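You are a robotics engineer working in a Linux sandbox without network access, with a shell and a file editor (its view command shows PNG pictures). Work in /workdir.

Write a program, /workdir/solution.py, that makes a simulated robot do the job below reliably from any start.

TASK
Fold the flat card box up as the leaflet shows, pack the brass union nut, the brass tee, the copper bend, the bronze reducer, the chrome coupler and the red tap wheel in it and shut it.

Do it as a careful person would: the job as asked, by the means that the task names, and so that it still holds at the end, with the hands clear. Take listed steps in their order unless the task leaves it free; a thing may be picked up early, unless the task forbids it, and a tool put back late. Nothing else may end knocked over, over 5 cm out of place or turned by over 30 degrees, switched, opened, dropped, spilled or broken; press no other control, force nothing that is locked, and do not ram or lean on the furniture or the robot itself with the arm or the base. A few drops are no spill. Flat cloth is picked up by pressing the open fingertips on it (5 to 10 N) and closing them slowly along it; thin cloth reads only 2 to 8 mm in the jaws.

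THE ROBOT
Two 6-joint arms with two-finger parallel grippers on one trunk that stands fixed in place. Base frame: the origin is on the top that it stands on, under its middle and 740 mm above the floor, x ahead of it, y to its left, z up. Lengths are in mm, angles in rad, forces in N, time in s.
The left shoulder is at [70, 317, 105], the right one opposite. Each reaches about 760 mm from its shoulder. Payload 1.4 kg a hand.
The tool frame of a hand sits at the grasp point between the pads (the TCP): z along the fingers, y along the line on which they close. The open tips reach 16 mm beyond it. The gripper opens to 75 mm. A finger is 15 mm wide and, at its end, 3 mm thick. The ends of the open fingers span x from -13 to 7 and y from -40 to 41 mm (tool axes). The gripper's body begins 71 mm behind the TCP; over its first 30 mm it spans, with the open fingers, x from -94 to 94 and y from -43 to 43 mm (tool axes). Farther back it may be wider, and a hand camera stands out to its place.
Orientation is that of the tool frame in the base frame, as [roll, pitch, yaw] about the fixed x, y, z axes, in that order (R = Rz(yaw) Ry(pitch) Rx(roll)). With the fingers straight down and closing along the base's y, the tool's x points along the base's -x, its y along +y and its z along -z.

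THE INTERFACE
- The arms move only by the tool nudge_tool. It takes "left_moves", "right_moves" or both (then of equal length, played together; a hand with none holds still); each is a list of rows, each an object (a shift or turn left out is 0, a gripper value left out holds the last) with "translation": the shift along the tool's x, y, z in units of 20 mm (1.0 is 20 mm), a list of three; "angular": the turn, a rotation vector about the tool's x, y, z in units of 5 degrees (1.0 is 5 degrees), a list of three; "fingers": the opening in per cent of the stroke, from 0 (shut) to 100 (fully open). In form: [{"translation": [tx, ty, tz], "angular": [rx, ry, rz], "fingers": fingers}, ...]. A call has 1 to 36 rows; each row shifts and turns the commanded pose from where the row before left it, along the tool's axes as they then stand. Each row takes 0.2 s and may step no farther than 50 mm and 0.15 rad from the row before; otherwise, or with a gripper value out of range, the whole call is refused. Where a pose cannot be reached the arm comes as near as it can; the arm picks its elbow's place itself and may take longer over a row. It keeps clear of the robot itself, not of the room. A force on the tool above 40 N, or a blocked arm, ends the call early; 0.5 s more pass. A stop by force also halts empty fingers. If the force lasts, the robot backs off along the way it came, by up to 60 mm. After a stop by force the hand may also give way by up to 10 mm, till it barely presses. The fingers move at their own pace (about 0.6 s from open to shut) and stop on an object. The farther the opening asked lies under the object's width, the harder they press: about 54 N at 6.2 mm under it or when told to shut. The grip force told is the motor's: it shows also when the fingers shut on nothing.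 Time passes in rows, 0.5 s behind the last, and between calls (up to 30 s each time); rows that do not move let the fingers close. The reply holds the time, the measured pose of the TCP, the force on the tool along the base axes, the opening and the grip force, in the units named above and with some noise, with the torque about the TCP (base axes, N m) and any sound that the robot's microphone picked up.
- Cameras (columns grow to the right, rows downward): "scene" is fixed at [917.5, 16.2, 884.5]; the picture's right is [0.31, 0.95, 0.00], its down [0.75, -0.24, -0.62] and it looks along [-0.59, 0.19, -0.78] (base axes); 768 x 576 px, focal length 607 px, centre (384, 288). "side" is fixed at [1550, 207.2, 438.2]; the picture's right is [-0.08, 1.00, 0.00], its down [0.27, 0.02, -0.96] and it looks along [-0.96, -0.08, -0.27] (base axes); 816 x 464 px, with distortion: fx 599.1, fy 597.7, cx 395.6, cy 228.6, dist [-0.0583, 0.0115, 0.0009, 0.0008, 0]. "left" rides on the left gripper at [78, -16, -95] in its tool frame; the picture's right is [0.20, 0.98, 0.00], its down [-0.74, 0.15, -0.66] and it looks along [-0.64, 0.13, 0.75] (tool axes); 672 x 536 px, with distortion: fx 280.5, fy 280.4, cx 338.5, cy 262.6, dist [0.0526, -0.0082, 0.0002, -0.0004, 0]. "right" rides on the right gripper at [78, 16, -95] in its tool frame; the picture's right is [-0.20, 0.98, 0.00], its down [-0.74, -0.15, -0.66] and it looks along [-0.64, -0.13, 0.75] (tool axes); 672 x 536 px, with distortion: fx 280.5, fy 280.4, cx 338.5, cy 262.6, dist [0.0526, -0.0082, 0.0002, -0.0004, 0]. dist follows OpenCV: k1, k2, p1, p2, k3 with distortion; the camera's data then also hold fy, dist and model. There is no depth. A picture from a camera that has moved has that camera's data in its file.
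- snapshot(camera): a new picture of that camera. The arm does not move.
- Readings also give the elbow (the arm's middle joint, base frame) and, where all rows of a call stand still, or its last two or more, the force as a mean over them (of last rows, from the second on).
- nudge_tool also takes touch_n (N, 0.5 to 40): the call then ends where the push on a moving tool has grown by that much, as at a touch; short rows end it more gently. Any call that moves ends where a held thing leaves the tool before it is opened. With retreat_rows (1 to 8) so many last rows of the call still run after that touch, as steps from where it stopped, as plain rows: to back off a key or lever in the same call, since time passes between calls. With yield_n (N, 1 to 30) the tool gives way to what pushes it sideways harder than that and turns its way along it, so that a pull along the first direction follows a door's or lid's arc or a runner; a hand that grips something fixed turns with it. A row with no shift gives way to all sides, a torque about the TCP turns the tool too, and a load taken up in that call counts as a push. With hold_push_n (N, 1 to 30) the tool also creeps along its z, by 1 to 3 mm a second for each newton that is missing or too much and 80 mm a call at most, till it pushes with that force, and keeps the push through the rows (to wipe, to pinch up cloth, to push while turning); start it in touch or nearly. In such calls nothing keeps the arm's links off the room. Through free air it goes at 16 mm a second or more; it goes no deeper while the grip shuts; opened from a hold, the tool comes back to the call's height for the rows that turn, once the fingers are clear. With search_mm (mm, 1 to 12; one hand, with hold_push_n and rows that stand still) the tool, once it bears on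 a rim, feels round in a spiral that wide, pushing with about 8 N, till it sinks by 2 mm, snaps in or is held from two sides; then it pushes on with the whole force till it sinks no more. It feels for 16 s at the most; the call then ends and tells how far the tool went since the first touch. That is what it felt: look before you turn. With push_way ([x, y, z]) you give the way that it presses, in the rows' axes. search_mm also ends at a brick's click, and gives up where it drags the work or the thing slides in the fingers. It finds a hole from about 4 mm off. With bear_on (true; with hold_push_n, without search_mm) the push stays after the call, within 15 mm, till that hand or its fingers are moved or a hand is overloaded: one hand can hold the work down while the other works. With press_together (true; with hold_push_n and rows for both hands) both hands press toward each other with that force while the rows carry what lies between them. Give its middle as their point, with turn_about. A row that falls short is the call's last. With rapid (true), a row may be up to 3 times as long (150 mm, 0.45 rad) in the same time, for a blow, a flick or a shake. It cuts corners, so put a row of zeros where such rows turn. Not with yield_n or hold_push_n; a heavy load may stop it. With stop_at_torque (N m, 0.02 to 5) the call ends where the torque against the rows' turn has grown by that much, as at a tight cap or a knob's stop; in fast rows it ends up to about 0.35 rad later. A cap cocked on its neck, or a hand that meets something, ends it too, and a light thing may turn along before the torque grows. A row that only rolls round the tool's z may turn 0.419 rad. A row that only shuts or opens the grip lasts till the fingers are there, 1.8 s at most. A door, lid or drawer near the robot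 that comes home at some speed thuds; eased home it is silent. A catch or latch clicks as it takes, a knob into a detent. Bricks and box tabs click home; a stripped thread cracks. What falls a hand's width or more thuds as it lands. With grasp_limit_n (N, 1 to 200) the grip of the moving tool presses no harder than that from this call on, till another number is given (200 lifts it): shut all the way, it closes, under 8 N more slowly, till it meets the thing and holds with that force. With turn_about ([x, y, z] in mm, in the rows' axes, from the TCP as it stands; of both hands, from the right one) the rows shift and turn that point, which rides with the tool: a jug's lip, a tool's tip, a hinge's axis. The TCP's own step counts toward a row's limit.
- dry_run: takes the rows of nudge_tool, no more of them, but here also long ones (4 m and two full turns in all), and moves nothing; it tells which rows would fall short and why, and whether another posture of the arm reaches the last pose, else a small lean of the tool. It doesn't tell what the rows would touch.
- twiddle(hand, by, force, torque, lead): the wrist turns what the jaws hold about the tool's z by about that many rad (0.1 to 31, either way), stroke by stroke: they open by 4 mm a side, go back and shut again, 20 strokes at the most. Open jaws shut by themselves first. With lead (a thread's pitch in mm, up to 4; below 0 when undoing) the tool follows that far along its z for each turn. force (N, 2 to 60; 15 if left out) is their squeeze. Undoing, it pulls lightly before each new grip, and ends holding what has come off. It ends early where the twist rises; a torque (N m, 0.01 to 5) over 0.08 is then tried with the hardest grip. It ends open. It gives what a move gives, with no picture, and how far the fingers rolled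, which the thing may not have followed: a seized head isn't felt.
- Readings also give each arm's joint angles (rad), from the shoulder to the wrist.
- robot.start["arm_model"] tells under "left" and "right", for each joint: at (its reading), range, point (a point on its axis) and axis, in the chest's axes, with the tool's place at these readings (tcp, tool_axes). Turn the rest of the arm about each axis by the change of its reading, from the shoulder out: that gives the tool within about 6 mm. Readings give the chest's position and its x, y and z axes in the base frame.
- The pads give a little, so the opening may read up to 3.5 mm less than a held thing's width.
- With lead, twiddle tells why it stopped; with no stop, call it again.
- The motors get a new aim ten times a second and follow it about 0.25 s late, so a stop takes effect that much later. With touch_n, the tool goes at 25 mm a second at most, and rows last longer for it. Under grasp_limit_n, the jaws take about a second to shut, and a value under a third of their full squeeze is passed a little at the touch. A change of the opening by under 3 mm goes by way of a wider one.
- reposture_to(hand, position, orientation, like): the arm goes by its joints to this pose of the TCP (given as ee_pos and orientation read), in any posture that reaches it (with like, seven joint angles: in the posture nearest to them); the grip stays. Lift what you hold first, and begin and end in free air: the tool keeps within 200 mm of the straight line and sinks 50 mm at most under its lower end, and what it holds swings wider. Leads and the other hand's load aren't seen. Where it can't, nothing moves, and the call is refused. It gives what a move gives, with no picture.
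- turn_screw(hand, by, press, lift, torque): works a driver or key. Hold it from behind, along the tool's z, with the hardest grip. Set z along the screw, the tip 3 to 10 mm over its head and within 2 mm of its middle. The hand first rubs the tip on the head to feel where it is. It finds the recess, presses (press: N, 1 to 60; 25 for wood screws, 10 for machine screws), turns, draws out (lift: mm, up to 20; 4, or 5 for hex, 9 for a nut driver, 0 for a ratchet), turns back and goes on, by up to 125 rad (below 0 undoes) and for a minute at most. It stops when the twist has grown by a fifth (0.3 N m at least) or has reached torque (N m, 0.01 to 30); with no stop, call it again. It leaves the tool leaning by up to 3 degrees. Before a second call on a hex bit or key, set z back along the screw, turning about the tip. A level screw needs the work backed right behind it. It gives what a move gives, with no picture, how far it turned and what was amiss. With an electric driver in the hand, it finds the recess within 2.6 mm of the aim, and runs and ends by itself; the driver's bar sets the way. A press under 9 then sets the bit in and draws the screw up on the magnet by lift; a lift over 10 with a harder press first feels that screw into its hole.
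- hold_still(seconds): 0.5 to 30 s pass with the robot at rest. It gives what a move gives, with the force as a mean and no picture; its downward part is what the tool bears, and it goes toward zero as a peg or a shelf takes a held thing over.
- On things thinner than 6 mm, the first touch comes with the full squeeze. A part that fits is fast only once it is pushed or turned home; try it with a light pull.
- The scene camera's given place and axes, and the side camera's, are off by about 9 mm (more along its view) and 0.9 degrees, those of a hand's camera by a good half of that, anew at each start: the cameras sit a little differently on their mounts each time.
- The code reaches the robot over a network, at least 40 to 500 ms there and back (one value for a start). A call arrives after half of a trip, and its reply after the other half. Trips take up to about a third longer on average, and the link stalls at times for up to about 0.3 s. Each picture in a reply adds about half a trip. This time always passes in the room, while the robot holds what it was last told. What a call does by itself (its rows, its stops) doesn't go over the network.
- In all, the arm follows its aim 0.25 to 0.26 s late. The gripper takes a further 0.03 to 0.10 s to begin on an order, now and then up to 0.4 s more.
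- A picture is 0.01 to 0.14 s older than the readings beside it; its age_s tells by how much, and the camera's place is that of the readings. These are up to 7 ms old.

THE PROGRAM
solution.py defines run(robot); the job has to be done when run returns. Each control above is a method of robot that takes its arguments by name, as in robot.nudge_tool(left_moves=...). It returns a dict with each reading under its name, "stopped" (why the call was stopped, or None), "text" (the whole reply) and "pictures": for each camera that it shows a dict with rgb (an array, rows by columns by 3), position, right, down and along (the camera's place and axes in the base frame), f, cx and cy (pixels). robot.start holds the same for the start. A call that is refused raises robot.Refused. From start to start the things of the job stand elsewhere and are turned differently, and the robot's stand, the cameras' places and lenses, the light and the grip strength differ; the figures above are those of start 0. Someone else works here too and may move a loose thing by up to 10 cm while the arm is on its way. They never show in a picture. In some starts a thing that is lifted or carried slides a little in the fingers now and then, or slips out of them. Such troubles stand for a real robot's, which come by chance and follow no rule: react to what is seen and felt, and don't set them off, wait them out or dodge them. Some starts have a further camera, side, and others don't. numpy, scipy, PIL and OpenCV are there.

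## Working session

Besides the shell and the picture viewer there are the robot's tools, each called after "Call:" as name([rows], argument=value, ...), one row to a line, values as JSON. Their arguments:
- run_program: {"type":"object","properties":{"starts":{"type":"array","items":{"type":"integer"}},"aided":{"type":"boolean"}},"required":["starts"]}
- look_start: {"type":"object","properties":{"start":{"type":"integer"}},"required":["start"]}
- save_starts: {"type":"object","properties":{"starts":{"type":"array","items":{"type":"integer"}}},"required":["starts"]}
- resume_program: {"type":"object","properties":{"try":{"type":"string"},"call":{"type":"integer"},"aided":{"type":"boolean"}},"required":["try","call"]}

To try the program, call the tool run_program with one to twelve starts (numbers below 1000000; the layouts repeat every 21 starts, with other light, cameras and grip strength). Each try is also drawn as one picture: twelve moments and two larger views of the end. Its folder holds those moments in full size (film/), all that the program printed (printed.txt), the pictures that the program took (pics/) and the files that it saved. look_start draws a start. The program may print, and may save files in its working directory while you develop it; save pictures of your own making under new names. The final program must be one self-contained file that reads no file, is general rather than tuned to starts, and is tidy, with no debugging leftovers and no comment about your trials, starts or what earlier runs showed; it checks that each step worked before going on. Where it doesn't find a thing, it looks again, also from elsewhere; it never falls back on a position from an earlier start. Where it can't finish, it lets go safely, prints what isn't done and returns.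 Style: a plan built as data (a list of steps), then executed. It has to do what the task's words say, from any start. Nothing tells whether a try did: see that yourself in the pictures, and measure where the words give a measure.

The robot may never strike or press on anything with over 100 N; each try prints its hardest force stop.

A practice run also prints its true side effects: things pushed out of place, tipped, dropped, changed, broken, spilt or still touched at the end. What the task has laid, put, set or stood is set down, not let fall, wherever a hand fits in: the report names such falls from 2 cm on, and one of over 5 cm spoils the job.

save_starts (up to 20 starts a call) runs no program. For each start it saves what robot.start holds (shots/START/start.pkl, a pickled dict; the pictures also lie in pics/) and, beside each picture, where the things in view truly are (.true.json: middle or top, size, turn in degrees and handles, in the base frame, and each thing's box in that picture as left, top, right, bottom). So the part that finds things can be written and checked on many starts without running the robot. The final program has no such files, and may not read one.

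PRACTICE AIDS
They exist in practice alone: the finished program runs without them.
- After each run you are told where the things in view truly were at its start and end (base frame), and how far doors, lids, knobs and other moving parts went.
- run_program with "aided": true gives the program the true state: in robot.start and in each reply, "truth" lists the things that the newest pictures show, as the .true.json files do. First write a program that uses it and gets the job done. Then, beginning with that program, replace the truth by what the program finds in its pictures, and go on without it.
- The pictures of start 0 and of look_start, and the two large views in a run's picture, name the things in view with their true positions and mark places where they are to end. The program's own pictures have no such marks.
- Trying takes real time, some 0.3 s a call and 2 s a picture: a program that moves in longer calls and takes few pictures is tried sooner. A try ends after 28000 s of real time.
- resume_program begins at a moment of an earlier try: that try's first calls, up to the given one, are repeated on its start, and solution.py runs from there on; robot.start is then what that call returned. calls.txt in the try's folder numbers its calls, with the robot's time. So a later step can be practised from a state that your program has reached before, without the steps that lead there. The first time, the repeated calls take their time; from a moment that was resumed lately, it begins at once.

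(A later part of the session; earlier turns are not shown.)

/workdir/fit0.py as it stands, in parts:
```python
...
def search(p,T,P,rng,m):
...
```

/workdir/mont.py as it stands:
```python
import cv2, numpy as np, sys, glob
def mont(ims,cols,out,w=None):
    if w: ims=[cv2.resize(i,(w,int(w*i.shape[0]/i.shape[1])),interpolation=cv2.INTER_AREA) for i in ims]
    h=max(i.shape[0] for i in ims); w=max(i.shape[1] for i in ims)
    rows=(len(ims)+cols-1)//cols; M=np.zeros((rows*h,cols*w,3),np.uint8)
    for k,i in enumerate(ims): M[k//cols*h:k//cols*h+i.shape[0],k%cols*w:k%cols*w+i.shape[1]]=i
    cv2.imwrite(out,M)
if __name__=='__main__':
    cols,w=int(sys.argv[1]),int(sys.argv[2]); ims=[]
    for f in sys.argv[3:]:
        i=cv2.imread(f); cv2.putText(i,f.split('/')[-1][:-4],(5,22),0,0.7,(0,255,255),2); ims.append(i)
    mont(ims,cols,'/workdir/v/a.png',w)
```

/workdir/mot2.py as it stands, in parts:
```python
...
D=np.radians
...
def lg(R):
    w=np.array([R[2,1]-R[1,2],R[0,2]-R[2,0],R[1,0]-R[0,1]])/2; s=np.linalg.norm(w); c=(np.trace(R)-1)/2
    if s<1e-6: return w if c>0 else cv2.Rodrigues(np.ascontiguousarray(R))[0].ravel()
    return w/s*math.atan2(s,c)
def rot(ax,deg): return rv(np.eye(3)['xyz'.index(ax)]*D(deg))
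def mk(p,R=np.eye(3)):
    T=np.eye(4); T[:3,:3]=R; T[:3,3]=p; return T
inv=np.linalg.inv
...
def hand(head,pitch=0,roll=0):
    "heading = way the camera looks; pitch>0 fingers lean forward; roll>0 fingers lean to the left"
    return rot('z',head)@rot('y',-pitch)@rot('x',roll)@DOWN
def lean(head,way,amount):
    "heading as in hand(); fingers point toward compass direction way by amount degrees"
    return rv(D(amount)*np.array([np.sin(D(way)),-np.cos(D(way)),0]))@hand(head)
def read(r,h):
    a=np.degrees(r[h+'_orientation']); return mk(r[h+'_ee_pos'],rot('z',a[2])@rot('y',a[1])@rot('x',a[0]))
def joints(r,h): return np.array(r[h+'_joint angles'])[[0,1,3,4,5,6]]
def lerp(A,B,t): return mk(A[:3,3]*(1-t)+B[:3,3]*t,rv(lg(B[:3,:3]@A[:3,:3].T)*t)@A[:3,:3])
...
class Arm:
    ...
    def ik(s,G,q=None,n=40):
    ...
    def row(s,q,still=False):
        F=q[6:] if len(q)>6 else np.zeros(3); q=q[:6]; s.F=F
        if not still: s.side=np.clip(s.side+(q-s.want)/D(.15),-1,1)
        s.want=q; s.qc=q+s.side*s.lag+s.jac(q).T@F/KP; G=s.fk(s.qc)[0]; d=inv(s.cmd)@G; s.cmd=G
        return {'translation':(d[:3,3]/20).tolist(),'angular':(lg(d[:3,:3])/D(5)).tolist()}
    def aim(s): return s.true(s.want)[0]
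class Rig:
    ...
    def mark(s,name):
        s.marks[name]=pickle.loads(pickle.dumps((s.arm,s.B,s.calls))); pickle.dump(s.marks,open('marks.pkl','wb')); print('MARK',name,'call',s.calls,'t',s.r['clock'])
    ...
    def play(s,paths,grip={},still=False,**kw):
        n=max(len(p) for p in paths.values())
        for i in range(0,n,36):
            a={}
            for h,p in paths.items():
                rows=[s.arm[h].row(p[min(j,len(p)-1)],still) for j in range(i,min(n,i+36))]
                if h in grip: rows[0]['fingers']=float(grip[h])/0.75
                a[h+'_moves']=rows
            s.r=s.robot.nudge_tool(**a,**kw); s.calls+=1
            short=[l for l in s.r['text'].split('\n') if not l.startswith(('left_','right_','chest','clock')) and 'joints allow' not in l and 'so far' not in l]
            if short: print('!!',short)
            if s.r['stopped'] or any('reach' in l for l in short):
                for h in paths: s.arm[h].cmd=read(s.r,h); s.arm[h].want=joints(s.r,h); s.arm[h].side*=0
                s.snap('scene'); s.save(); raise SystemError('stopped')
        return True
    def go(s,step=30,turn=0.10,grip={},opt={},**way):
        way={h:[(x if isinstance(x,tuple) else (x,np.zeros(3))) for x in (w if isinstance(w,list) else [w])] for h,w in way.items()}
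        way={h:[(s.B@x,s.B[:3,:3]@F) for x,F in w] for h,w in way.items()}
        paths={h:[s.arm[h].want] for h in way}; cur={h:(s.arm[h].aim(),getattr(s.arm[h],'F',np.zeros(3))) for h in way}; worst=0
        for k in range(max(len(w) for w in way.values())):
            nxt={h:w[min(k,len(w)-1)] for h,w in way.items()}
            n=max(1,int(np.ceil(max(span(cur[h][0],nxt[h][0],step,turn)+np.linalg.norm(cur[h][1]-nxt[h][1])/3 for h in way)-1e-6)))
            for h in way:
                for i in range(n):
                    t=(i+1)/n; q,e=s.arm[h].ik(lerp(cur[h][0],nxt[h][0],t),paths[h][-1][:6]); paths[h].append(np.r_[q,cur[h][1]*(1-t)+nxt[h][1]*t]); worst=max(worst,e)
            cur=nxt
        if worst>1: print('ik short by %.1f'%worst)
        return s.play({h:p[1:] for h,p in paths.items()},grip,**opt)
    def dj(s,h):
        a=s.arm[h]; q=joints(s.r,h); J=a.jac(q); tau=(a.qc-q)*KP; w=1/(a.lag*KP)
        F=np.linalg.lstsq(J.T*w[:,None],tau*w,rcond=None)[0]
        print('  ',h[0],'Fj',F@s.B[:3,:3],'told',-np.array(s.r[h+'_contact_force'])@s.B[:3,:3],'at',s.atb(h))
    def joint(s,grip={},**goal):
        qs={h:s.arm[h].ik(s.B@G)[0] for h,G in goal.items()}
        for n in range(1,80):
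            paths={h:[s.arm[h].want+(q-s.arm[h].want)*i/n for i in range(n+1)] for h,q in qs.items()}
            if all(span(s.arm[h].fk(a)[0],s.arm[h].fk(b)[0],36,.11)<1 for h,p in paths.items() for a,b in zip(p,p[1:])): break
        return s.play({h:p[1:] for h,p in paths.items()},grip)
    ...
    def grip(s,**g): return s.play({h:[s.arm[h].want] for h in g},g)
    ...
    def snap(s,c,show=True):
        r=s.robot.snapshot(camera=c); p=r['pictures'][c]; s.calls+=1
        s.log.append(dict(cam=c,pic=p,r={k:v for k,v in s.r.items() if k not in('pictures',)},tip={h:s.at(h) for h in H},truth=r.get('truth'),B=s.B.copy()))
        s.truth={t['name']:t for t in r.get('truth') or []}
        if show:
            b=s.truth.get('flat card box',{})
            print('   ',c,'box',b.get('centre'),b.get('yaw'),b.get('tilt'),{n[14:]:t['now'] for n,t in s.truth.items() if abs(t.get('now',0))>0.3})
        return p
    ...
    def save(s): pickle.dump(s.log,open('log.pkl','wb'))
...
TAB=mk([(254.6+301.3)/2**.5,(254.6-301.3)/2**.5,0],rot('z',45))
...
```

View /workdir/start0/pics/000_scene.png

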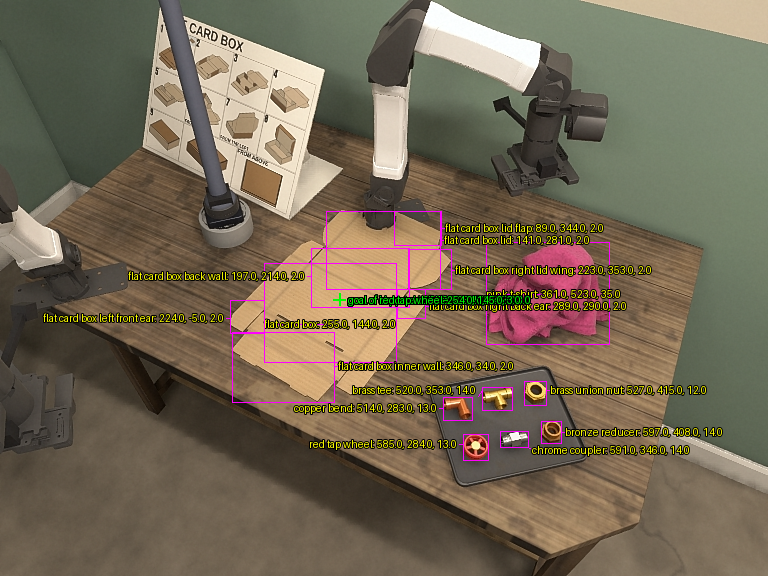

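View /workdir/runs/009_start0/film.png

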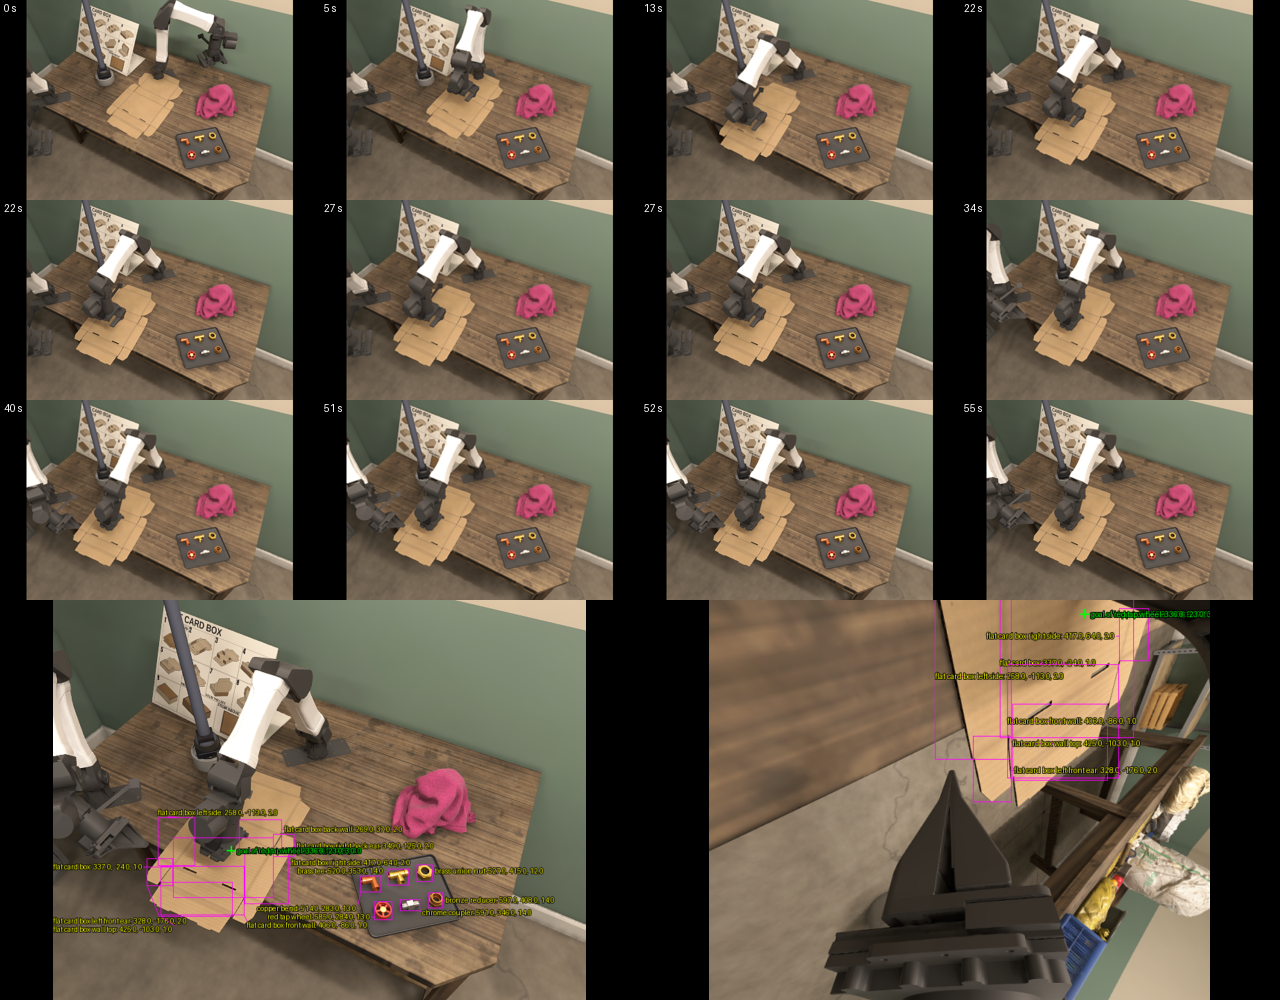

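```bash
cd /workdir; cat > off.py <<'E'
import sys; sys.path.insert(0,'/workdir')
from mot2 import *
st=pickle.load(open('/workdir/shots/0/start.pkl','rb'))
A={h:Arm(h,st) for h in H}
def chk(h,G,B=np.eye(4),q=None):
    q,e=A[h].ik(B@G,q); return q,e
E
cat > /tmp/t.py <<'E'
from off import *
print(np.degrees(A['left'].rng).T)
B=TAB@mk([-33,46,0],rot('z',3))
for a in (30,45,60,90,110,120,130,140):
    c,s=np.cos(D(a)),np.sin(D(a))
    q,e=chk('right',mk([-96.5-12*c,-55,1.5+12*s],lean(-90,0,90-a)),B); print('R',a,np.degrees(q),round(e,1))
for a in (30,45,60,90,110,120,130,140):
    c,s=np.cos(D(a)),np.sin(D(a))
    q,e=chk('left',mk([96.5+12*c,-55,1.5+12*s],lean(-90,180,90-a)),B); print('L',a,np.degrees(q),round(e,1))
E
PYTHONPATH=/workdir python3 /tmp/t.py; tail -30 runs/009_start0/printed.txt | head -12
```

```text
MARK dragged call 14 t 27.1
   l Fj [ -1.1  -0.5 -23.6] told [ -0.4  -0.2 -23.7] at [ 5.1 17.3 -2.6]
   r Fj [ 3.5  0.4 -3.6] told [ 1.4 -0.2 -0.6] at [-134.4  -55.   -12.3]
MARK under call 17 t 35.9
   r Fj [ 4.7  1.1 -5. ] told [ 3.5 -1.8  0. ] at [-133.8  -54.7  -13.3]
    right box [337.0, -24.0, 1.0] 48.0 0 {'right side': 0.4}
   r Fj [-2.8 -0.8  4. ] told [ 0.5 -1.8  3.2] at [-136.1  -55.2   -6.7]
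    right box [337.0, -24.0, 1.0] 48.0 0 {'left side': 4.9, 'right side': 0.4}
   r Fj [-4.3 -1.1  6.3] told [ 0.6 -0.7  3.5] at [-137.5  -54.3   -2. ]
    right box [337.0, -24.0, 1.0] 48.0 0 {'left side': 6.5, 'right side': 0.4}
   r Fj [-1.9 -0.5  4.1] told [1.4 1.1 2.4] at [-138.9  -53.     2.5]
    right box [337.0, -24.0, 1.0] 48.0 0 {'left side': 0.8, 'right side': 0.4}Traceback (most recent call last):
  File "/tmp/t.py", line 1, in <module>
    from off import *
  File "/workdir/off.py", line 2, in <module>
    from mot2 import *
  File "/workdir/mot2.py", line 1, in <module>
    import numpy as np, pickle, time, os, math, cv2
ModuleNotFoundError: No module named 'cv2'
```

```bash
cd /workdir; echo $PYTHONPATH; cp /tmp/t.py t.py; python3 t.py
```

```text
[[-148.  -88.    2.  -88.    2. -118.]
 [ 173.  118.  175.   88.  178.  118.]]
R 30 [  4.3  -4.4 170.6 -37.5  53.2  64.4] 0.0
R 45 [ 10.5 -12.7 157.6  -3.2  64.5  61.5] 0.0
R 60 [ 16.6  -8.2 143.   18.9  74.9  62.1] 0.0
R 90 [ 25.7  13.8 111.3  54.9  90.   67.7] 0.0
R 110 [29.5 32.8 87.8 78.5 96.2 72.6] 0.0
R 120 [30.7 39.8 79.7 86.3 98.2 74.6] 5.8
R 130 [31.5 40.6 79.8 86.3 99.5 75.5] 22.2
R 140 [ 32.1  41.6  79.9  86.3 100.7  76.1] 38.4
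L 30 [ 18.9  73.1  30.   86.3  33.9 -20.5] 26.7
L 45 [ 22.4  70.1  27.8  86.3  46.9 -17.3] 19.5
L 60 [ 27.   64.3  34.4  77.2  61.  -15.8] 40.5
L 90 [37.5 61.3 34.4 79.2 90.  -4.6] 34.0
L 110 [ 44.8  65.1  29.2  82.4 110.    2.8] 45.5
L 120 [ 48.2  63.8  35.   81.4 119.8   6. ] 33.7
L 130 [ 51.3  70.1  26.5  86.3 129.6   9. ] 6.9
L 140 [ 54.   72.   27.9  86.3 139.   12.6] 9.2
```

```bash
cd /workdir; cat > solution.py <<'E'
import sys; sys.path.insert(0,'/workdir')
from mot2 import *
def run(robot):
    g=Rig(robot,('009_start0','dragged'))
    def P(a,r=12,off=0,y=-57):
        c,s=np.cos(D(a)),np.sin(D(a)); return mk([-96.5-r*c-off*s,y,1.5+r*s-off*c],lean(-90,0,90-a))
    g.go(left=mk([60,120,90],hand(-90)))
    g.joint(right=mk([-210,-57,50],lean(-90,0,45)),grip=dict(right=50))
    g.go(right=[P(45,60,22)@mk([0,0,0]),mk([-140,-57,-8],lean(-90,0,45)),mk([-118,-57,-8],lean(-90,0,45))],step=15); g.dj('right'); g.snap('right'); g.mark('fork')
    for w in (40,30,20,10,0):
        g.go(right=P(45,8,w/2*0.6),grip=dict(right=w),step=4); g.dj('right'); print(g.r['right_gripper_width'],g.r['right_grasp_force']); g.snap('right')
    g.mark('pinched')
    for a in (60,75,90):
        g.go(right=P(a,8),turn=.06); g.dj('right'); g.snap('right')
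    g.mark('90')
    g.grip(right=15); g.go(right=P(90,60)); g.snap('right'); g.snap('scene')
    robot.hold_still(seconds=10); g.snap('scene')
    g.save()
E
```

```text
(no output)
```

Call:
resume_program(try="009_start0", call=14, aided=true)

```text
start 0: the program ran to its end; ended at 63 s after 26 calls; force stops 0; side effects: none; picture: runs/010_start0/film.png
truly, at the start (base frame, mm): flat card box middle [255.0, 144.0, 2.0], turned 40.0 degrees; brass union nut middle [527.0, 415.0, 12.0], turned -96.0 degrees; flat card box inside top [254.0, 145.0, 3.0], turned 40.0 degrees; brass tee middle [520.0, 353.0, 14.0], turned -96.0 degrees; copper bend middle [514.0, 283.0, 13.0], turned -96.0 degrees; bronze reducer middle [597.0, 408.0, 14.0], turned -96.0 degrees; chrome coupler middle [591.0, 346.0, 14.0], turned -96.0 degrees; red tap wheel middle [585.0, 284.0, 13.0], turned -96.0 degrees; pink t-shirt middle [361.0, 523.0, 35.0], its own corners (two of the hem, then the upper outer ends) [[415.0, 462.0, 2.0], [349.0, 503.0, 1.0], [419.0, 604.0, 1.0], [353.0, 428.0, 3.0]], the middle of its top edge [334.0, 625.0, 2.0], 17% lying open; flat card box right lid wing middle [223.0, 353.0, 2.0], turned to 0.0 degrees (shut 90.0, open 0.0); flat card box lid flap middle [89.0, 344.0, 2.0], turned to 0.0 degrees (shut 90.0, open 0.0); flat card box lid middle [141.0, 281.0, 2.0], turned to -0.0 degrees (shut 90.0, open 0.0); flat card box right back ear middle [289.0, 290.0, 2.0], turned to 0.0 degrees (shut 90.0, open 0.0); flat card box inner wall middle [346.0, 34.0, 2.0], turned to 0.0 degrees (shut 90.0, open 0.0); flat card box back wall middle [197.0, 214.0, 2.0], turned to -0.0 degrees (shut 90.0, open 0.0); flat card box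 left front ear middle [224.0, -5.0, 2.0], turned to -0.0 degrees (shut 90.0, open 0.0)
truly, at the end (base frame, mm): flat card box middle [353.0, -1.0, 2.0], turned 52.0 degrees; brass union nut middle [527.0, 415.0, 12.0], turned -96.0 degrees; flat card box inside top [351.0, 0.0, 3.0], turned 52.0 degrees; brass tee middle [520.0, 353.0, 14.0], turned -96.0 degrees; copper bend middle [514.0, 283.0, 13.0], turned -96.0 degrees; bronze reducer middle [597.0, 408.0, 14.0], turned -96.0 degrees; chrome coupler middle [591.0, 346.0, 14.0], turned -96.0 degrees; red tap wheel middle [585.0, 284.0, 13.0], turned -96.0 degrees; flat card box left front ear middle [353.0, -153.0, 2.0], turned to -0.0 degrees (shut 90.0, open 0.0); flat card box left side middle [279.0, -95.0, 2.0], turned to 0.6 degrees (shut 90.0, open 0.0); flat card box back wall middle [280.0, 55.0, 2.0], turned to -0.0 degrees (shut 90.0, open 0.0); flat card box lid middle [212.0, 109.0, 2.0], turned to -0.0 degrees (shut 90.0, open 0.0); flat card box right back ear middle [354.0, 149.0, 2.0], turned to 0.1 degrees (shut 90.0, open 0.0); flat card box right lid wing middle [277.0, 196.0, 2.0], turned to 0.2 degrees (shut 90.0, open 0.0); flat card box front wall middle [425.0, -58.0, 2.0], turned to 0.0 degrees (shut 90.0, open 0.0); flat card box wall top middle [445.0, -74.0, 1.0], turned to -0.0 degrees (shut 90.0, open 0.0)
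truly, parts that move: flat card box right lid wing turns from 90 (shut) to 0 (open) degrees: 0 at the start, 0 to 0.2 on the way, 0.2 at the end; flat card box lid flap turns from 90 (shut) to 0 (open) degrees: 0 at the start, 0 to 0 on the way, 0 at the end; flat card box lid turns from 90 (shut) to 0 (open) degrees: -0 at the start, -0 to -0 on the way, -0 at the end; flat card box right back ear turns from 90 (shut) to 0 (open) degrees: 0 at the start, 0 to 0.1 on the way, 0.1 at the end; flat card box inner wall turns from 90 (shut) to 0 (open) degrees: 0 at the start, 0 to 0 on the way, 0 at the end; flat card box back wall turns from 90 (shut) to 0 (open) degrees: -0 at the start, -0 to -0 on the way, -0 at the end; flat card box left front ear turns from 90 (shut) to 0 (open) degrees: -0 at the start, -0 to -0 on the way, -0 at the end; flat card box left side turns from 90 (shut) to 0 (open) degrees: 0.3 at the start, 0.3 to 0.6 on the way, 0.6 at the end
   r Fj [ 5.4  0.7 -4.5] told [ 2.1 -0.8 -0.7] at [-117.7  -57.5   -8.3]
    right box [337.0, -24.0, 2.0] 48.0 0 {}
MARK fork call 18 t 34.5
   r Fj [ 2.9  0.5 -3.1] told [ 1.2 -0.1  2.1] at [-110.2  -57.2    0.5]
39.9 0.8
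    right box [338.0, -24.0, 2.0] 48.0 0 {}
   r Fj [ 2.   0.3 -2.1] told [0.7 0.2 1.5] at [-107.3  -57.8    3. ]
30.0 0.2
    right box [342.0, -18.0, 4.0] 49.0 1 {}
   r Fj [ 1.1  0.3 -1.7] told [ 1.1 -1.5  2.1] at [-106.4  -56.9    3.7]
20.1 0.1
    right box [348.0, -9.0, 3.0] 51.0 1 {'left side': 0.5}
   r Fj [-0.7 -0.1  0.3] told [ 1.5 -0.   1.5] at [-102.1  -57.7    7.5]
10.3 0.1
    right box [353.0, -1.0, 2.0] 52.0 0 {'left side': 0.6}
   r Fj [-1.6 -0.5  1.2] told [-0.8 -0.2  1.3] at [-99.7 -57.2   9.8]
0.0 40.9
    right box [353.0, -1.0, 2.0] 52.0 0 {'left side': 0.6}
MARK pinched call 28 t 42.2
   r Fj [ 0.1  0.2 -1.3] told [1.6 0.2 0.2] at [-100.1  -56.4    7.2]
    right box [353.0, -1.0, 2.0] 52.0 0 {'left side': 0.6}
   r Fj [ 0.2  0.1 -1.7] told [ 1.7 -1.3  1.1] at [-98.8 -56.    8.7]
    right box [353.0, -1.0, 2.0] 52.0 0 {'left side': 0.6}
   r Fj [-0.2  0.2 -0.9] told [ 3.2 -0.7  1.5] at [-96.2 -57.1   9.2]
    right box [353.0, -1.0, 2.0] 52.0 0 {'left side': 0.6}
MARK 90 call 34 t 48.4
    right box [353.0, -1.0, 2.0] 52.0 0 {'left side': 0.6}
    scene box [353.0, -1.0, 2.0] 52.0 0 {'left side': 0.6}
    scene box [353.0, -1.0, 2.0] 52.0 0 {'left side': 0.6}
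```

```bash
cd /workdir; python3 - <<'E'
s=open('solution.py').read()
s=s.replace("g.go(left=mk([60,120,90],hand(-90)))","RL=lean(-90,-120,20); g.go(left=[mk([30,30,30],RL),mk([30,30,6],RL),(mk([30,30,3],RL),[0,0,-22])],grip=dict(left=0)); g.dj('left')")
open('solution.py','w').write(s)
E
```

```text
(no output)
```

Call:
resume_program(try="009_start0", call=14, aided=true)

```text
start 0: the program crashed; ended at 42 s after 10 calls; force stops 0; side effects: carton is still touched; carton left side is still touched; carton left front ear is still touched; picture: runs/011_start0/film.png
truly, at the start (base frame, mm): flat card box middle [255.0, 144.0, 2.0], turned 40.0 degrees; brass union nut middle [527.0, 415.0, 12.0], turned -96.0 degrees; flat card box inside top [254.0, 145.0, 3.0], turned 40.0 degrees; brass tee middle [520.0, 353.0, 14.0], turned -96.0 degrees; copper bend middle [514.0, 283.0, 13.0], turned -96.0 degrees; bronze reducer middle [597.0, 408.0, 14.0], turned -96.0 degrees; chrome coupler middle [591.0, 346.0, 14.0], turned -96.0 degrees; red tap wheel middle [585.0, 284.0, 13.0], turned -96.0 degrees; pink t-shirt middle [361.0, 523.0, 35.0], its own corners (two of the hem, then the upper outer ends) [[415.0, 462.0, 2.0], [349.0, 503.0, 1.0], [419.0, 604.0, 1.0], [353.0, 428.0, 3.0]], the middle of its top edge [334.0, 625.0, 2.0], 17% lying open; flat card box right lid wing middle [223.0, 353.0, 2.0], turned to 0.0 degrees (shut 90.0, open 0.0); flat card box lid flap middle [89.0, 344.0, 2.0], turned to 0.0 degrees (shut 90.0, open 0.0); flat card box lid middle [141.0, 281.0, 2.0], turned to -0.0 degrees (shut 90.0, open 0.0); flat card box right back ear middle [289.0, 290.0, 2.0], turned to 0.0 degrees (shut 90.0,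 open 0.0); flat card box inner wall middle [346.0, 34.0, 2.0], turned to 0.0 degrees (shut 90.0, open 0.0); flat card box back wall middle [197.0, 214.0, 2.0], turned to -0.0 degrees (shut 90.0, open 0.0); flat card box left front ear middle [224.0, -5.0, 2.0], turned to -0.0 degrees (shut 90.0, open 0.0)
truly, at the end (base frame, mm): flat card box middle [338.0, -24.0, 2.0], turned 48.0 degrees; brass union nut middle [527.0, 415.0, 12.0], turned -96.0 degrees; flat card box inside top [337.0, -23.0, 3.0], turned 48.0 degrees; brass tee middle [520.0, 353.0, 14.0], turned -96.0 degrees; copper bend middle [514.0, 283.0, 13.0], turned -96.0 degrees; bronze reducer middle [597.0, 408.0, 14.0], turned -96.0 degrees; chrome coupler middle [591.0, 346.0, 14.0], turned -96.0 degrees; red tap wheel middle [585.0, 284.0, 13.0], turned -96.0 degrees; flat card box left front ear middle [330.0, -176.0, 4.0], turned to -1.4 degrees (shut 90.0, open 0.0); flat card box left side middle [259.0, -113.0, 5.0], turned to 7.9 degrees (shut 90.0, open 0.0); flat card box back wall middle [269.0, 37.0, 2.0], turned to 0.0 degrees (shut 90.0, open 0.0); flat card box right side middle [417.0, 65.0, 2.0], turned to 0.4 degrees (shut 90.0, open 0.0); flat card box right back ear middle [349.0, 125.0, 2.0], turned to 0.1 degrees (shut 90.0, open 0.0); flat card box front wall middle [407.0, -85.0, 2.0], turned to -0.0 degrees (shut 90.0, open 0.0); flat card box wall top middle [426.0, -102.0, 1.0], turned to -0.0 degrees (shut 90.0, open 0.0); flat card box lid middle [204.0, 94.0, 2.0], turned to -0.0 degrees (shut 90.0, open 0.0)
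truly, parts that move: flat card box right lid wing turns from 90 (shut) to 0 (open) degrees: 0 at the start, 0 to 0 on the way, 0 at the end; flat card box lid flap turns from 90 (shut) to 0 (open) degrees: 0 at the start, 0 to 0 on the way, 0 at the end; flat card box lid turns from 90 (shut) to 0 (open) degrees: -0 at the start, -0 to -0 on the way, -0 at the end; flat card box right back ear turns from 90 (shut) to 0 (open) degrees: 0 at the start, 0 to 0.1 on the way, 0.1 at the end; flat card box inner wall turns from 90 (shut) to 0 (open) degrees: 0 at the start, 0 to 0 on the way, 0 at the end; flat card box back wall turns from 90 (shut) to 0 (open) degrees: -0 at the start, -0 to 0.1 on the way, 0 at the end; flat card box left front ear turns from 90 (shut) to 0 (open) degrees: -0 at the start, -1.4 to -0 on the way, -1.4 at the end; flat card box left back ear turns from 90 (shut) to 0 (open) degrees: 0.2 at the start, 0.2 to 0.2 on the way, 0.2 at the end
   l Fj [ -1.   -0.6 -23.8] told [ -0.9  -0.4 -24.7] at [33.9 37.5 -1.7]
   r Fj [ 5.7  0.6 -4.4] told [ 1.9 -1.  -0.6] at [-117.9  -57.1   -8.3]
    right box [337.0, -24.0, 1.0] 48.0 0 {'right side': 0.4}
MARK fork call 18 t 36.6
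   r Fj [ 4.1  0.7 -3.8] told [1.1 0.2 1.6] at [-110.6  -57.7   -0.2]
39.9 0.1
    right box [337.0, -24.0, 1.0] 48.0 0 {'left side': 0.6, 'right side': 0.4}
   r Fj [ 2.6  0.8 -1.8] told [1.2 0.6 2.5] at [-112.5  -57.6   -3.3]
30.0 0.7
    right box [337.0, -24.0, 1.0] 48.0 0 {'left side': 4.1, 'right side': 0.4}
!! ['stopped in row 1 (right hand): the held thing left the tool; the commanded pose is now the measured one']
    scene box [338.0, -24.0, 2.0] 48.0 0 {'left front ear': -1.4, 'left side': 7.9, 'right side': 0.4}
Traceback (most recent call last):
  File "solution.py", line 11, in run
    g.go(right=P(45,8,w/2*0.6),grip=dict(right=w),step=4); g.dj('right'); print(g.r['right_gripper_width'],g.r['right_grasp_force']); g.snap('right')
    ~~~~^^^^^^^^^^^^^^^^^^^^^^^^^^^^^^^^^^^^^^^^^^^^^^^^^
  File "/workdir/mot2.py", line 112, in go
    return s.play({h:p[1:] for h,p in paths.items()},grip,**opt)
           ~~~~~~^^^^^^^^^^^^^^^^^^^^^^^^^^^^^^^^^^^^^^^^^^^^^^^
  File "/workdir/mot2.py", line 98, in play
    s.snap('scene'); s.save(); raise SystemError('stopped')
                               ^^^^^^^^^^^^^^^^^^^^^^^^^^^^
SystemError: stopped
```

```bash
cd /workdir; python3 - <<'E'
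s=open('mot2.py').read()
old=s[s.index("        for i in range(0,n,36):\n            a={}"):s.index("    def go(s,step=30")]
new='''        i=0
        while i<n:
            a={}
            for h,p in paths.items():
                rows=[s.arm[h].row(p[min(j,len(p)-1)],still) for j in range(i,min(n,i+36))]
                if h in grip: rows[0]['fingers']=float(grip[h])/0.75
                a[h+'_moves']=rows
            s.r=s.robot.nudge_tool(**a,**kw); s.calls+=1
            short=[l for l in s.r['text'].split('\\n') if not l.startswith(('left_','right_','chest','clock')) and 'joints allow' not in l and 'so far' not in l]
            if short: print('!!',short)
            if s.r['stopped'] and 'left the tool' in s.r['stopped']:
                for h in paths: s.arm[h].cmd=read(s.r,h); s.arm[h].want=joints(s.r,h); s.arm[h].side*=0
                i+=max(int(re.search(r'row (\\d+)',s.r['text']).group(1))-1,0); continue
            if s.r['stopped'] or any('reach' in l for l in short):
                for h in paths: s.arm[h].cmd=read(s.r,h); s.arm[h].want=joints(s.r,h); s.arm[h].side*=0
                s.snap('scene'); s.save(); raise SystemError('stopped')
            i+=36
        return True
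'''
s=s.replace(old,new).replace("import numpy as np, pickle","import re, numpy as np, pickle")
s=s.replace("""        return {'translation':(d[:3,3]/20).tolist(),'angular':(lg(d[:3,:3])/D(5)).tolist()}""","""        k=max(1,np.linalg.norm(d[:3,3])/49,np.linalg.norm(lg(d[:3,:3]))/.148)
        if k>1: s.cmd=G@inv(d); d=lerp(np.eye(4),d,1/k); s.cmd=s.cmd@d
        return {'translation':(d[:3,3]/20).tolist(),'angular':(lg(d[:3,:3])/D(5)).tolist()}""")
open('mot2.py','w').write(s)
s=open('solution.py').read()
s=s.replace("g.go(right=P(45,8,w/2*0.6),grip=dict(right=w),step=4)","g.go(right=P(45,0,w/2*0.6),grip=dict(right=w),step=4)")
open('solution.py','w').write(s)
E
python3 mont.py 2 672 runs/011_start0/pics/*right.png runs/011_start0/pics/*scene.png | tail -1; ls runs/011_start0/pics
```

```text
022_scene.json
022_scene.png
027_right.json
027_right.png
029_right.json
029_right.png
032_right.json
032_right.png
034_scene.json
034_scene.png
```

View /workdir/v/a.png

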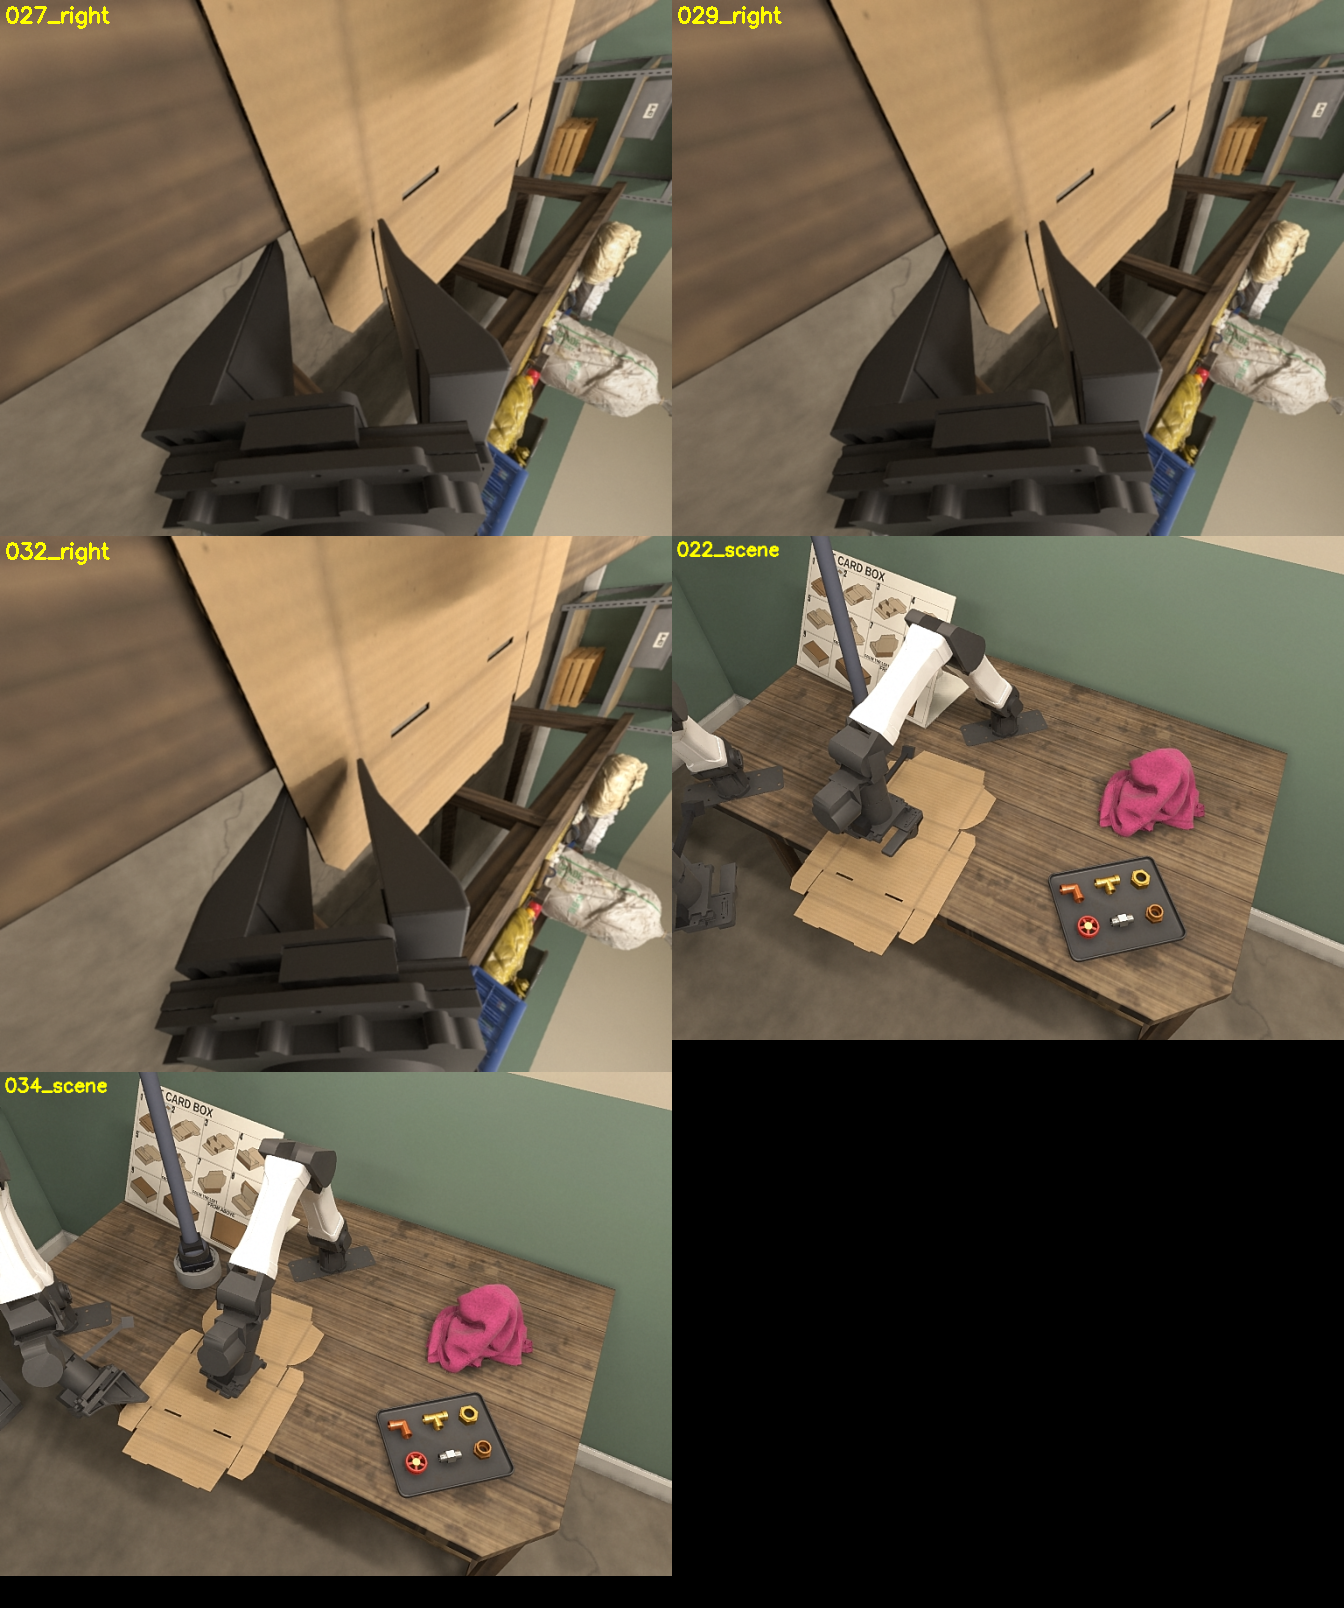

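```bash
cd /workdir; cat > solution.py <<'E'
import sys; sys.path.insert(0,'/workdir')
from mot2 import *
def run(robot):
    g=Rig(robot,('009_start0','dragged'))
    def dn(a): c,s=np.cos(D(a)),np.sin(D(a)); return np.array([c,0,-s]),np.array([s,0,c])
    def P(a,af,w,deep=28,y=-57):
        d,n=dn(a); df,nf=dn(af)
        return mk(np.array([-96.5,y,1.5])-45*d-1.5*n+deep*df+w/2*nf,lean(-90,0,90-af))
    RL=lean(-90,-120,20); g.go(left=[mk([30,30,30],RL),mk([30,30,6],RL),(mk([30,30,3],RL),[0,0,-22])],grip=dict(left=0)); g.dj('left')
    g.joint(right=mk([-210,-57,50],lean(-90,0,45)),grip=dict(right=55))
    g.go(right=[mk([-25,0,0])@P(0,45,55),P(0,45,55)],step=15); g.dj('right'); g.snap('right'); g.mark('fork')
    for a,Fn,Fr in ((5,2,3),(10,3.5,5),(20,5,5),(30,6,4),(45,6,0)):
        d,n=dn(a); g.go(right=(P(a,45,55),Fn*n+Fr*d),step=4); g.dj('right'); g.snap('right')
    g.mark('45')
    for a in (55,65,75,90):
        d,n=dn(a); g.go(right=(P(a,a,55),6*n),step=6,turn=.06); g.dj('right'); g.snap('right')
    g.mark('90')
    for a in (80,70,60,50,40):
        d,n=dn(a); g.go(right=(P(a,a,55),0*n),step=6,turn=.06); g.dj('right'); g.snap('right')
    robot.hold_still(seconds=10); g.snap('scene')
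    g.save()
E
```

```text
(no output)
```

Call:
resume_program(try="009_start0", call=14, aided=true)

```text
start 0: the program ran to its end; ended at 73 s after 34 calls; force stops 0; side effects: carton is still touched; picture: runs/012_start0/film.png
truly, at the start (base frame, mm): flat card box middle [255.0, 144.0, 2.0], turned 40.0 degrees; brass union nut middle [527.0, 415.0, 12.0], turned -96.0 degrees; flat card box inside top [254.0, 145.0, 3.0], turned 40.0 degrees; brass tee middle [520.0, 353.0, 14.0], turned -96.0 degrees; copper bend middle [514.0, 283.0, 13.0], turned -96.0 degrees; bronze reducer middle [597.0, 408.0, 14.0], turned -96.0 degrees; chrome coupler middle [591.0, 346.0, 14.0], turned -96.0 degrees; red tap wheel middle [585.0, 284.0, 13.0], turned -96.0 degrees; pink t-shirt middle [361.0, 523.0, 35.0], its own corners (two of the hem, then the upper outer ends) [[415.0, 462.0, 2.0], [349.0, 503.0, 1.0], [419.0, 604.0, 1.0], [353.0, 428.0, 3.0]], the middle of its top edge [334.0, 625.0, 2.0], 17% lying open; flat card box right lid wing middle [223.0, 353.0, 2.0], turned to 0.0 degrees (shut 90.0, open 0.0); flat card box lid flap middle [89.0, 344.0, 2.0], turned to 0.0 degrees (shut 90.0, open 0.0); flat card box lid middle [141.0, 281.0, 2.0], turned to -0.0 degrees (shut 90.0, open 0.0); flat card box right back ear middle [289.0, 290.0, 2.0], turned to 0.0 degrees (shut 90.0, open 0.0); flat card box inner wall middle [346.0, 34.0, 2.0], turned to 0.0 degrees (shut 90.0, open 0.0); flat card box back wall middle [197.0, 214.0, 2.0], turned to -0.0 degrees (shut 90.0, open 0.0); flat card box left front ear middle [224.0, -5.0, 2.0], turned to -0.0 degrees (shut 90.0, open 0.0)
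truly, at the end (base frame, mm): flat card box middle [341.0, -24.0, 1.0], turned 50.0 degrees; brass union nut middle [527.0, 415.0, 12.0], turned -96.0 degrees; flat card box inside top [339.0, -23.0, 3.0], turned 50.0 degrees; brass tee middle [520.0, 353.0, 14.0], turned -96.0 degrees; copper bend middle [514.0, 283.0, 13.0], turned -96.0 degrees; bronze reducer middle [597.0, 408.0, 14.0], turned -96.0 degrees; chrome coupler middle [591.0, 346.0, 14.0], turned -96.0 degrees; red tap wheel middle [585.0, 284.0, 13.0], turned -96.0 degrees; flat card box left front ear middle [340.0, -171.0, 18.0], turned to 0.3 degrees (shut 90.0, open 0.0); flat card box left side middle [268.0, -110.0, 18.0], turned to 45.0 degrees (shut 90.0, open 0.0); flat card box back wall middle [270.0, 35.0, 2.0], turned to 0.3 degrees (shut 90.0, open 0.0); flat card box right side middle [418.0, 67.0, 2.0], turned to 0.4 degrees (shut 90.0, open 0.0); flat card box right back ear middle [348.0, 126.0, 2.0], turned to 0.6 degrees (shut 90.0, open 0.0); flat card box front wall middle [411.0, -83.0, 2.0], turned to -0.0 degrees (shut 90.0, open 0.0); flat card box wall top middle [430.0, -100.0, 2.0], turned to -0.0 degrees (shut 90.0, open 0.0); flat card box lid middle [204.0, 91.0, 2.0], turned to -0.1 degrees (shut 90.0, open 0.0)
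truly, parts that move: flat card box right lid wing turns from 90 (shut) to 0 (open) degrees: 0 at the start, 0 to 0 on the way, 0 at the end; flat card box lid flap turns from 90 (shut) to 0 (open) degrees: 0 at the start, 0 to 0 on the way, 0 at the end; flat card box lid turns from 90 (shut) to 0 (open) degrees: -0 at the start, -0.1 to -0 on the way, -0.1 at the end; flat card box right back ear turns from 90 (shut) to 0 (open) degrees: 0 at the start, 0 to 0.6 on the way, 0.6 at the end; flat card box inner wall turns from 90 (shut) to 0 (open) degrees: 0 at the start, 0 to 0 on the way, -0 at the end; flat card box back wall turns from 90 (shut) to 0 (open) degrees: -0 at the start, -0 to 0.6 on the way, 0.3 at the end; flat card box left front ear turns from 90 (shut) to 0 (open) degrees: -0 at the start, -0 to 0.3 on the way, 0.3 at the end; flat card box left back ear turns from 90 (shut) to 0 (open) degrees: 0.2 at the start, 0.2 to 0.2 on the way, 0.2 at the end
48.0 0 {'right side': 0.4}
MARK fork call 18 t 36.6
   r Fj [4.1 0.2 0.3] told [3.9 0.  4.5] at [-99.7 -58.    7. ]
    right box [337.0, -24.0, 1.0] 48.0 0 {'left side': 7.7, 'right side': 0.4}
   r Fj [4.7 0.3 1.6] told [5.4 1.3 4.3] at [-97.5 -59.   12.8]
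    right box [338.0, -24.0, 1.0] 48.0 0 {'left side': 13.3, 'right side': 0.4}
   r Fj [3.8 0.2 3. ] told [2.4 0.8 4.8] at [-90.  -62.2  26.5]
    right box [340.0, -24.0, 2.0] 49.0 0 {'left side': 32.6, 'right side': 0.4}
   r Fj [1.5 0.2 4.3] told [2.4 1.1 8.5] at [-86.  -62.7  32.6]
    right box [340.0, -24.0, 2.0] 50.0 0 {'left side': 42.3, 'right side': 0.4}
   r Fj [1.6 0.8 5.1] told [2.6 1.  8.4] at [-85.6 -62.5  35.3]
    right box [340.0, -24.0, 2.0] 50.0 0 {'back wall': 0.6, 'left side': 45.3, 'right side': 0.4, 'right back ear': 0.5}
MARK 45 call 28 t 44.9
   r Fj [6.2 1.2 0. ] told [7.1 0.6 3.7] at [-80.4 -62.1  32.6]
    right box [340.0, -24.0, 2.0] 50.0 0 {'left side': 55.0, 'right side': 0.4, 'right back ear': 0.6}
   r Fj [5.4 1.2 0.4] told [7.9 0.9 2. ] at [-74.6 -62.2  31. ]
    right box [340.0, -24.0, 1.0] 50.0 0 {'left side': 65.0, 'right side': 0.4, 'right back ear': 0.6}
   r Fj [ 5.7  1.3 -1.6] told [ 7.4  1.5 -0.1] at [-69.4 -62.9  28.3]
    right box [340.0, -24.0, 1.0] 50.0 0 {'left side': 74.9, 'right side': 0.4, 'right back ear': 0.6}
   r Fj [ 5.2  1.3 -2.5] told [ 8.6  0.  -1.4] at [-62.7 -62.3  22.4]
    right box [340.0, -24.0, 1.0] 50.0 0 {'left side': 89.8, 'right side': 0.4, 'right back ear': 0.6}
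MARK 90 call 36 t 52.5
   r Fj [1.  0.3 1.8] told [-2.1  1.2  0.7] at [-81.2 -58.9  19.5]
    right box [341.0, -24.0, 1.0] 50.0 0 {'left side': 63.0, 'right side': 0.4, 'right back ear': 0.6}
   r Fj [0.6 0.2 2.3] told [-2.3  1.3 -0.5] at [-83.3 -57.7  24.1]
    right box [341.0, -24.0, 1.0] 50.0 0 {'left side': 56.3, 'right side': 0.4, 'right back ear': 0.6}
   r Fj [-0.1 -0.1  1.6] told [-2.   0.9 -0.2] at [-85.9 -57.3  27.5]
    right box [341.0, -24.0, 1.0] 50.0 0 {'left side': 50.1, 'right side': 0.4, 'right back ear': 0.6}
   r Fj [-2.5 -0.5  3.6] told [-2.2  0.8 -1.1] at [-88.8 -56.6  30.8]
    right box [341.0, -24.0, 1.0] 50.0 0 {'left side': 45.0, 'right side': 0.4, 'right back ear': 0.6}
   r Fj [-1.1 -0.4  2.1] told [-1.3  0.6  0.5] at [-94.4 -57.1  31.1]
    right box [341.0, -24.0, 1.0] 50.0 0 {'left side': 45.0, 'right side': 0.4, 'right back ear': 0.6}
    scene box [341.0, -24.0, 1.0] 50.0 0 {'left side': 45.0, 'right side': 0.4, 'right back ear': 0.6}
```

```bash
cd /workdir; cut -c1-110 runs/012_start0/calls.txt | sed -n '1,3p;14,24p;34,42p'; cut -c1-110 runs/009_start0/calls.txt | sed -n '1,20p'; python3 mont.py 3 500 runs/012_start0/film/0[3579]*.png runs/012_start0/film/1*.png
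```

```text
1 1.9 s nudge_tool
2 5.2 s nudge_tool
3 7.5 s nudge_tool
14 27.3 s snapshot
15 31.0 s nudge_tool
16 34.0 s nudge_tool
17 36.6 s nudge_tool
18 36.8 s snapshot
19 38.2 s nudge_tool
20 38.5 s snapshot
21 39.7 s nudge_tool
22 39.9 s snapshot
23 41.4 s nudge_tool
24 41.6 s snapshot
34 50.6 s snapshot
35 52.5 s nudge_tool
36 52.7 s snapshot
37 54.5 s nudge_tool
38 54.8 s snapshot
39 56.2 s nudge_tool
40 56.4 s snapshot
41 58.0 s nudge_tool
42 58.2 s snapshot
1 1.9 s nudge_tool
2 5.2 s nudge_tool
3 7.5 s nudge_tool
4 12.7 s nudge_tool
5 15.2 s nudge_tool
6 15.4 s snapshot
7 17.6 s nudge_tool
8 20.0 s nudge_tool
9 21.9 s nudge_tool
10 22.1 s snapshot
11 23.9 s nudge_tool
12 25.4 s nudge_tool
13 27.1 s nudge_tool
14 27.3 s snapshot
15 30.8 s nudge_tool
16 33.5 s nudge_tool
17 35.9 s nudge_tool
18 36.8 s nudge_tool
19 37.0 s snapshot
20 38.2 s nudge_tool
```

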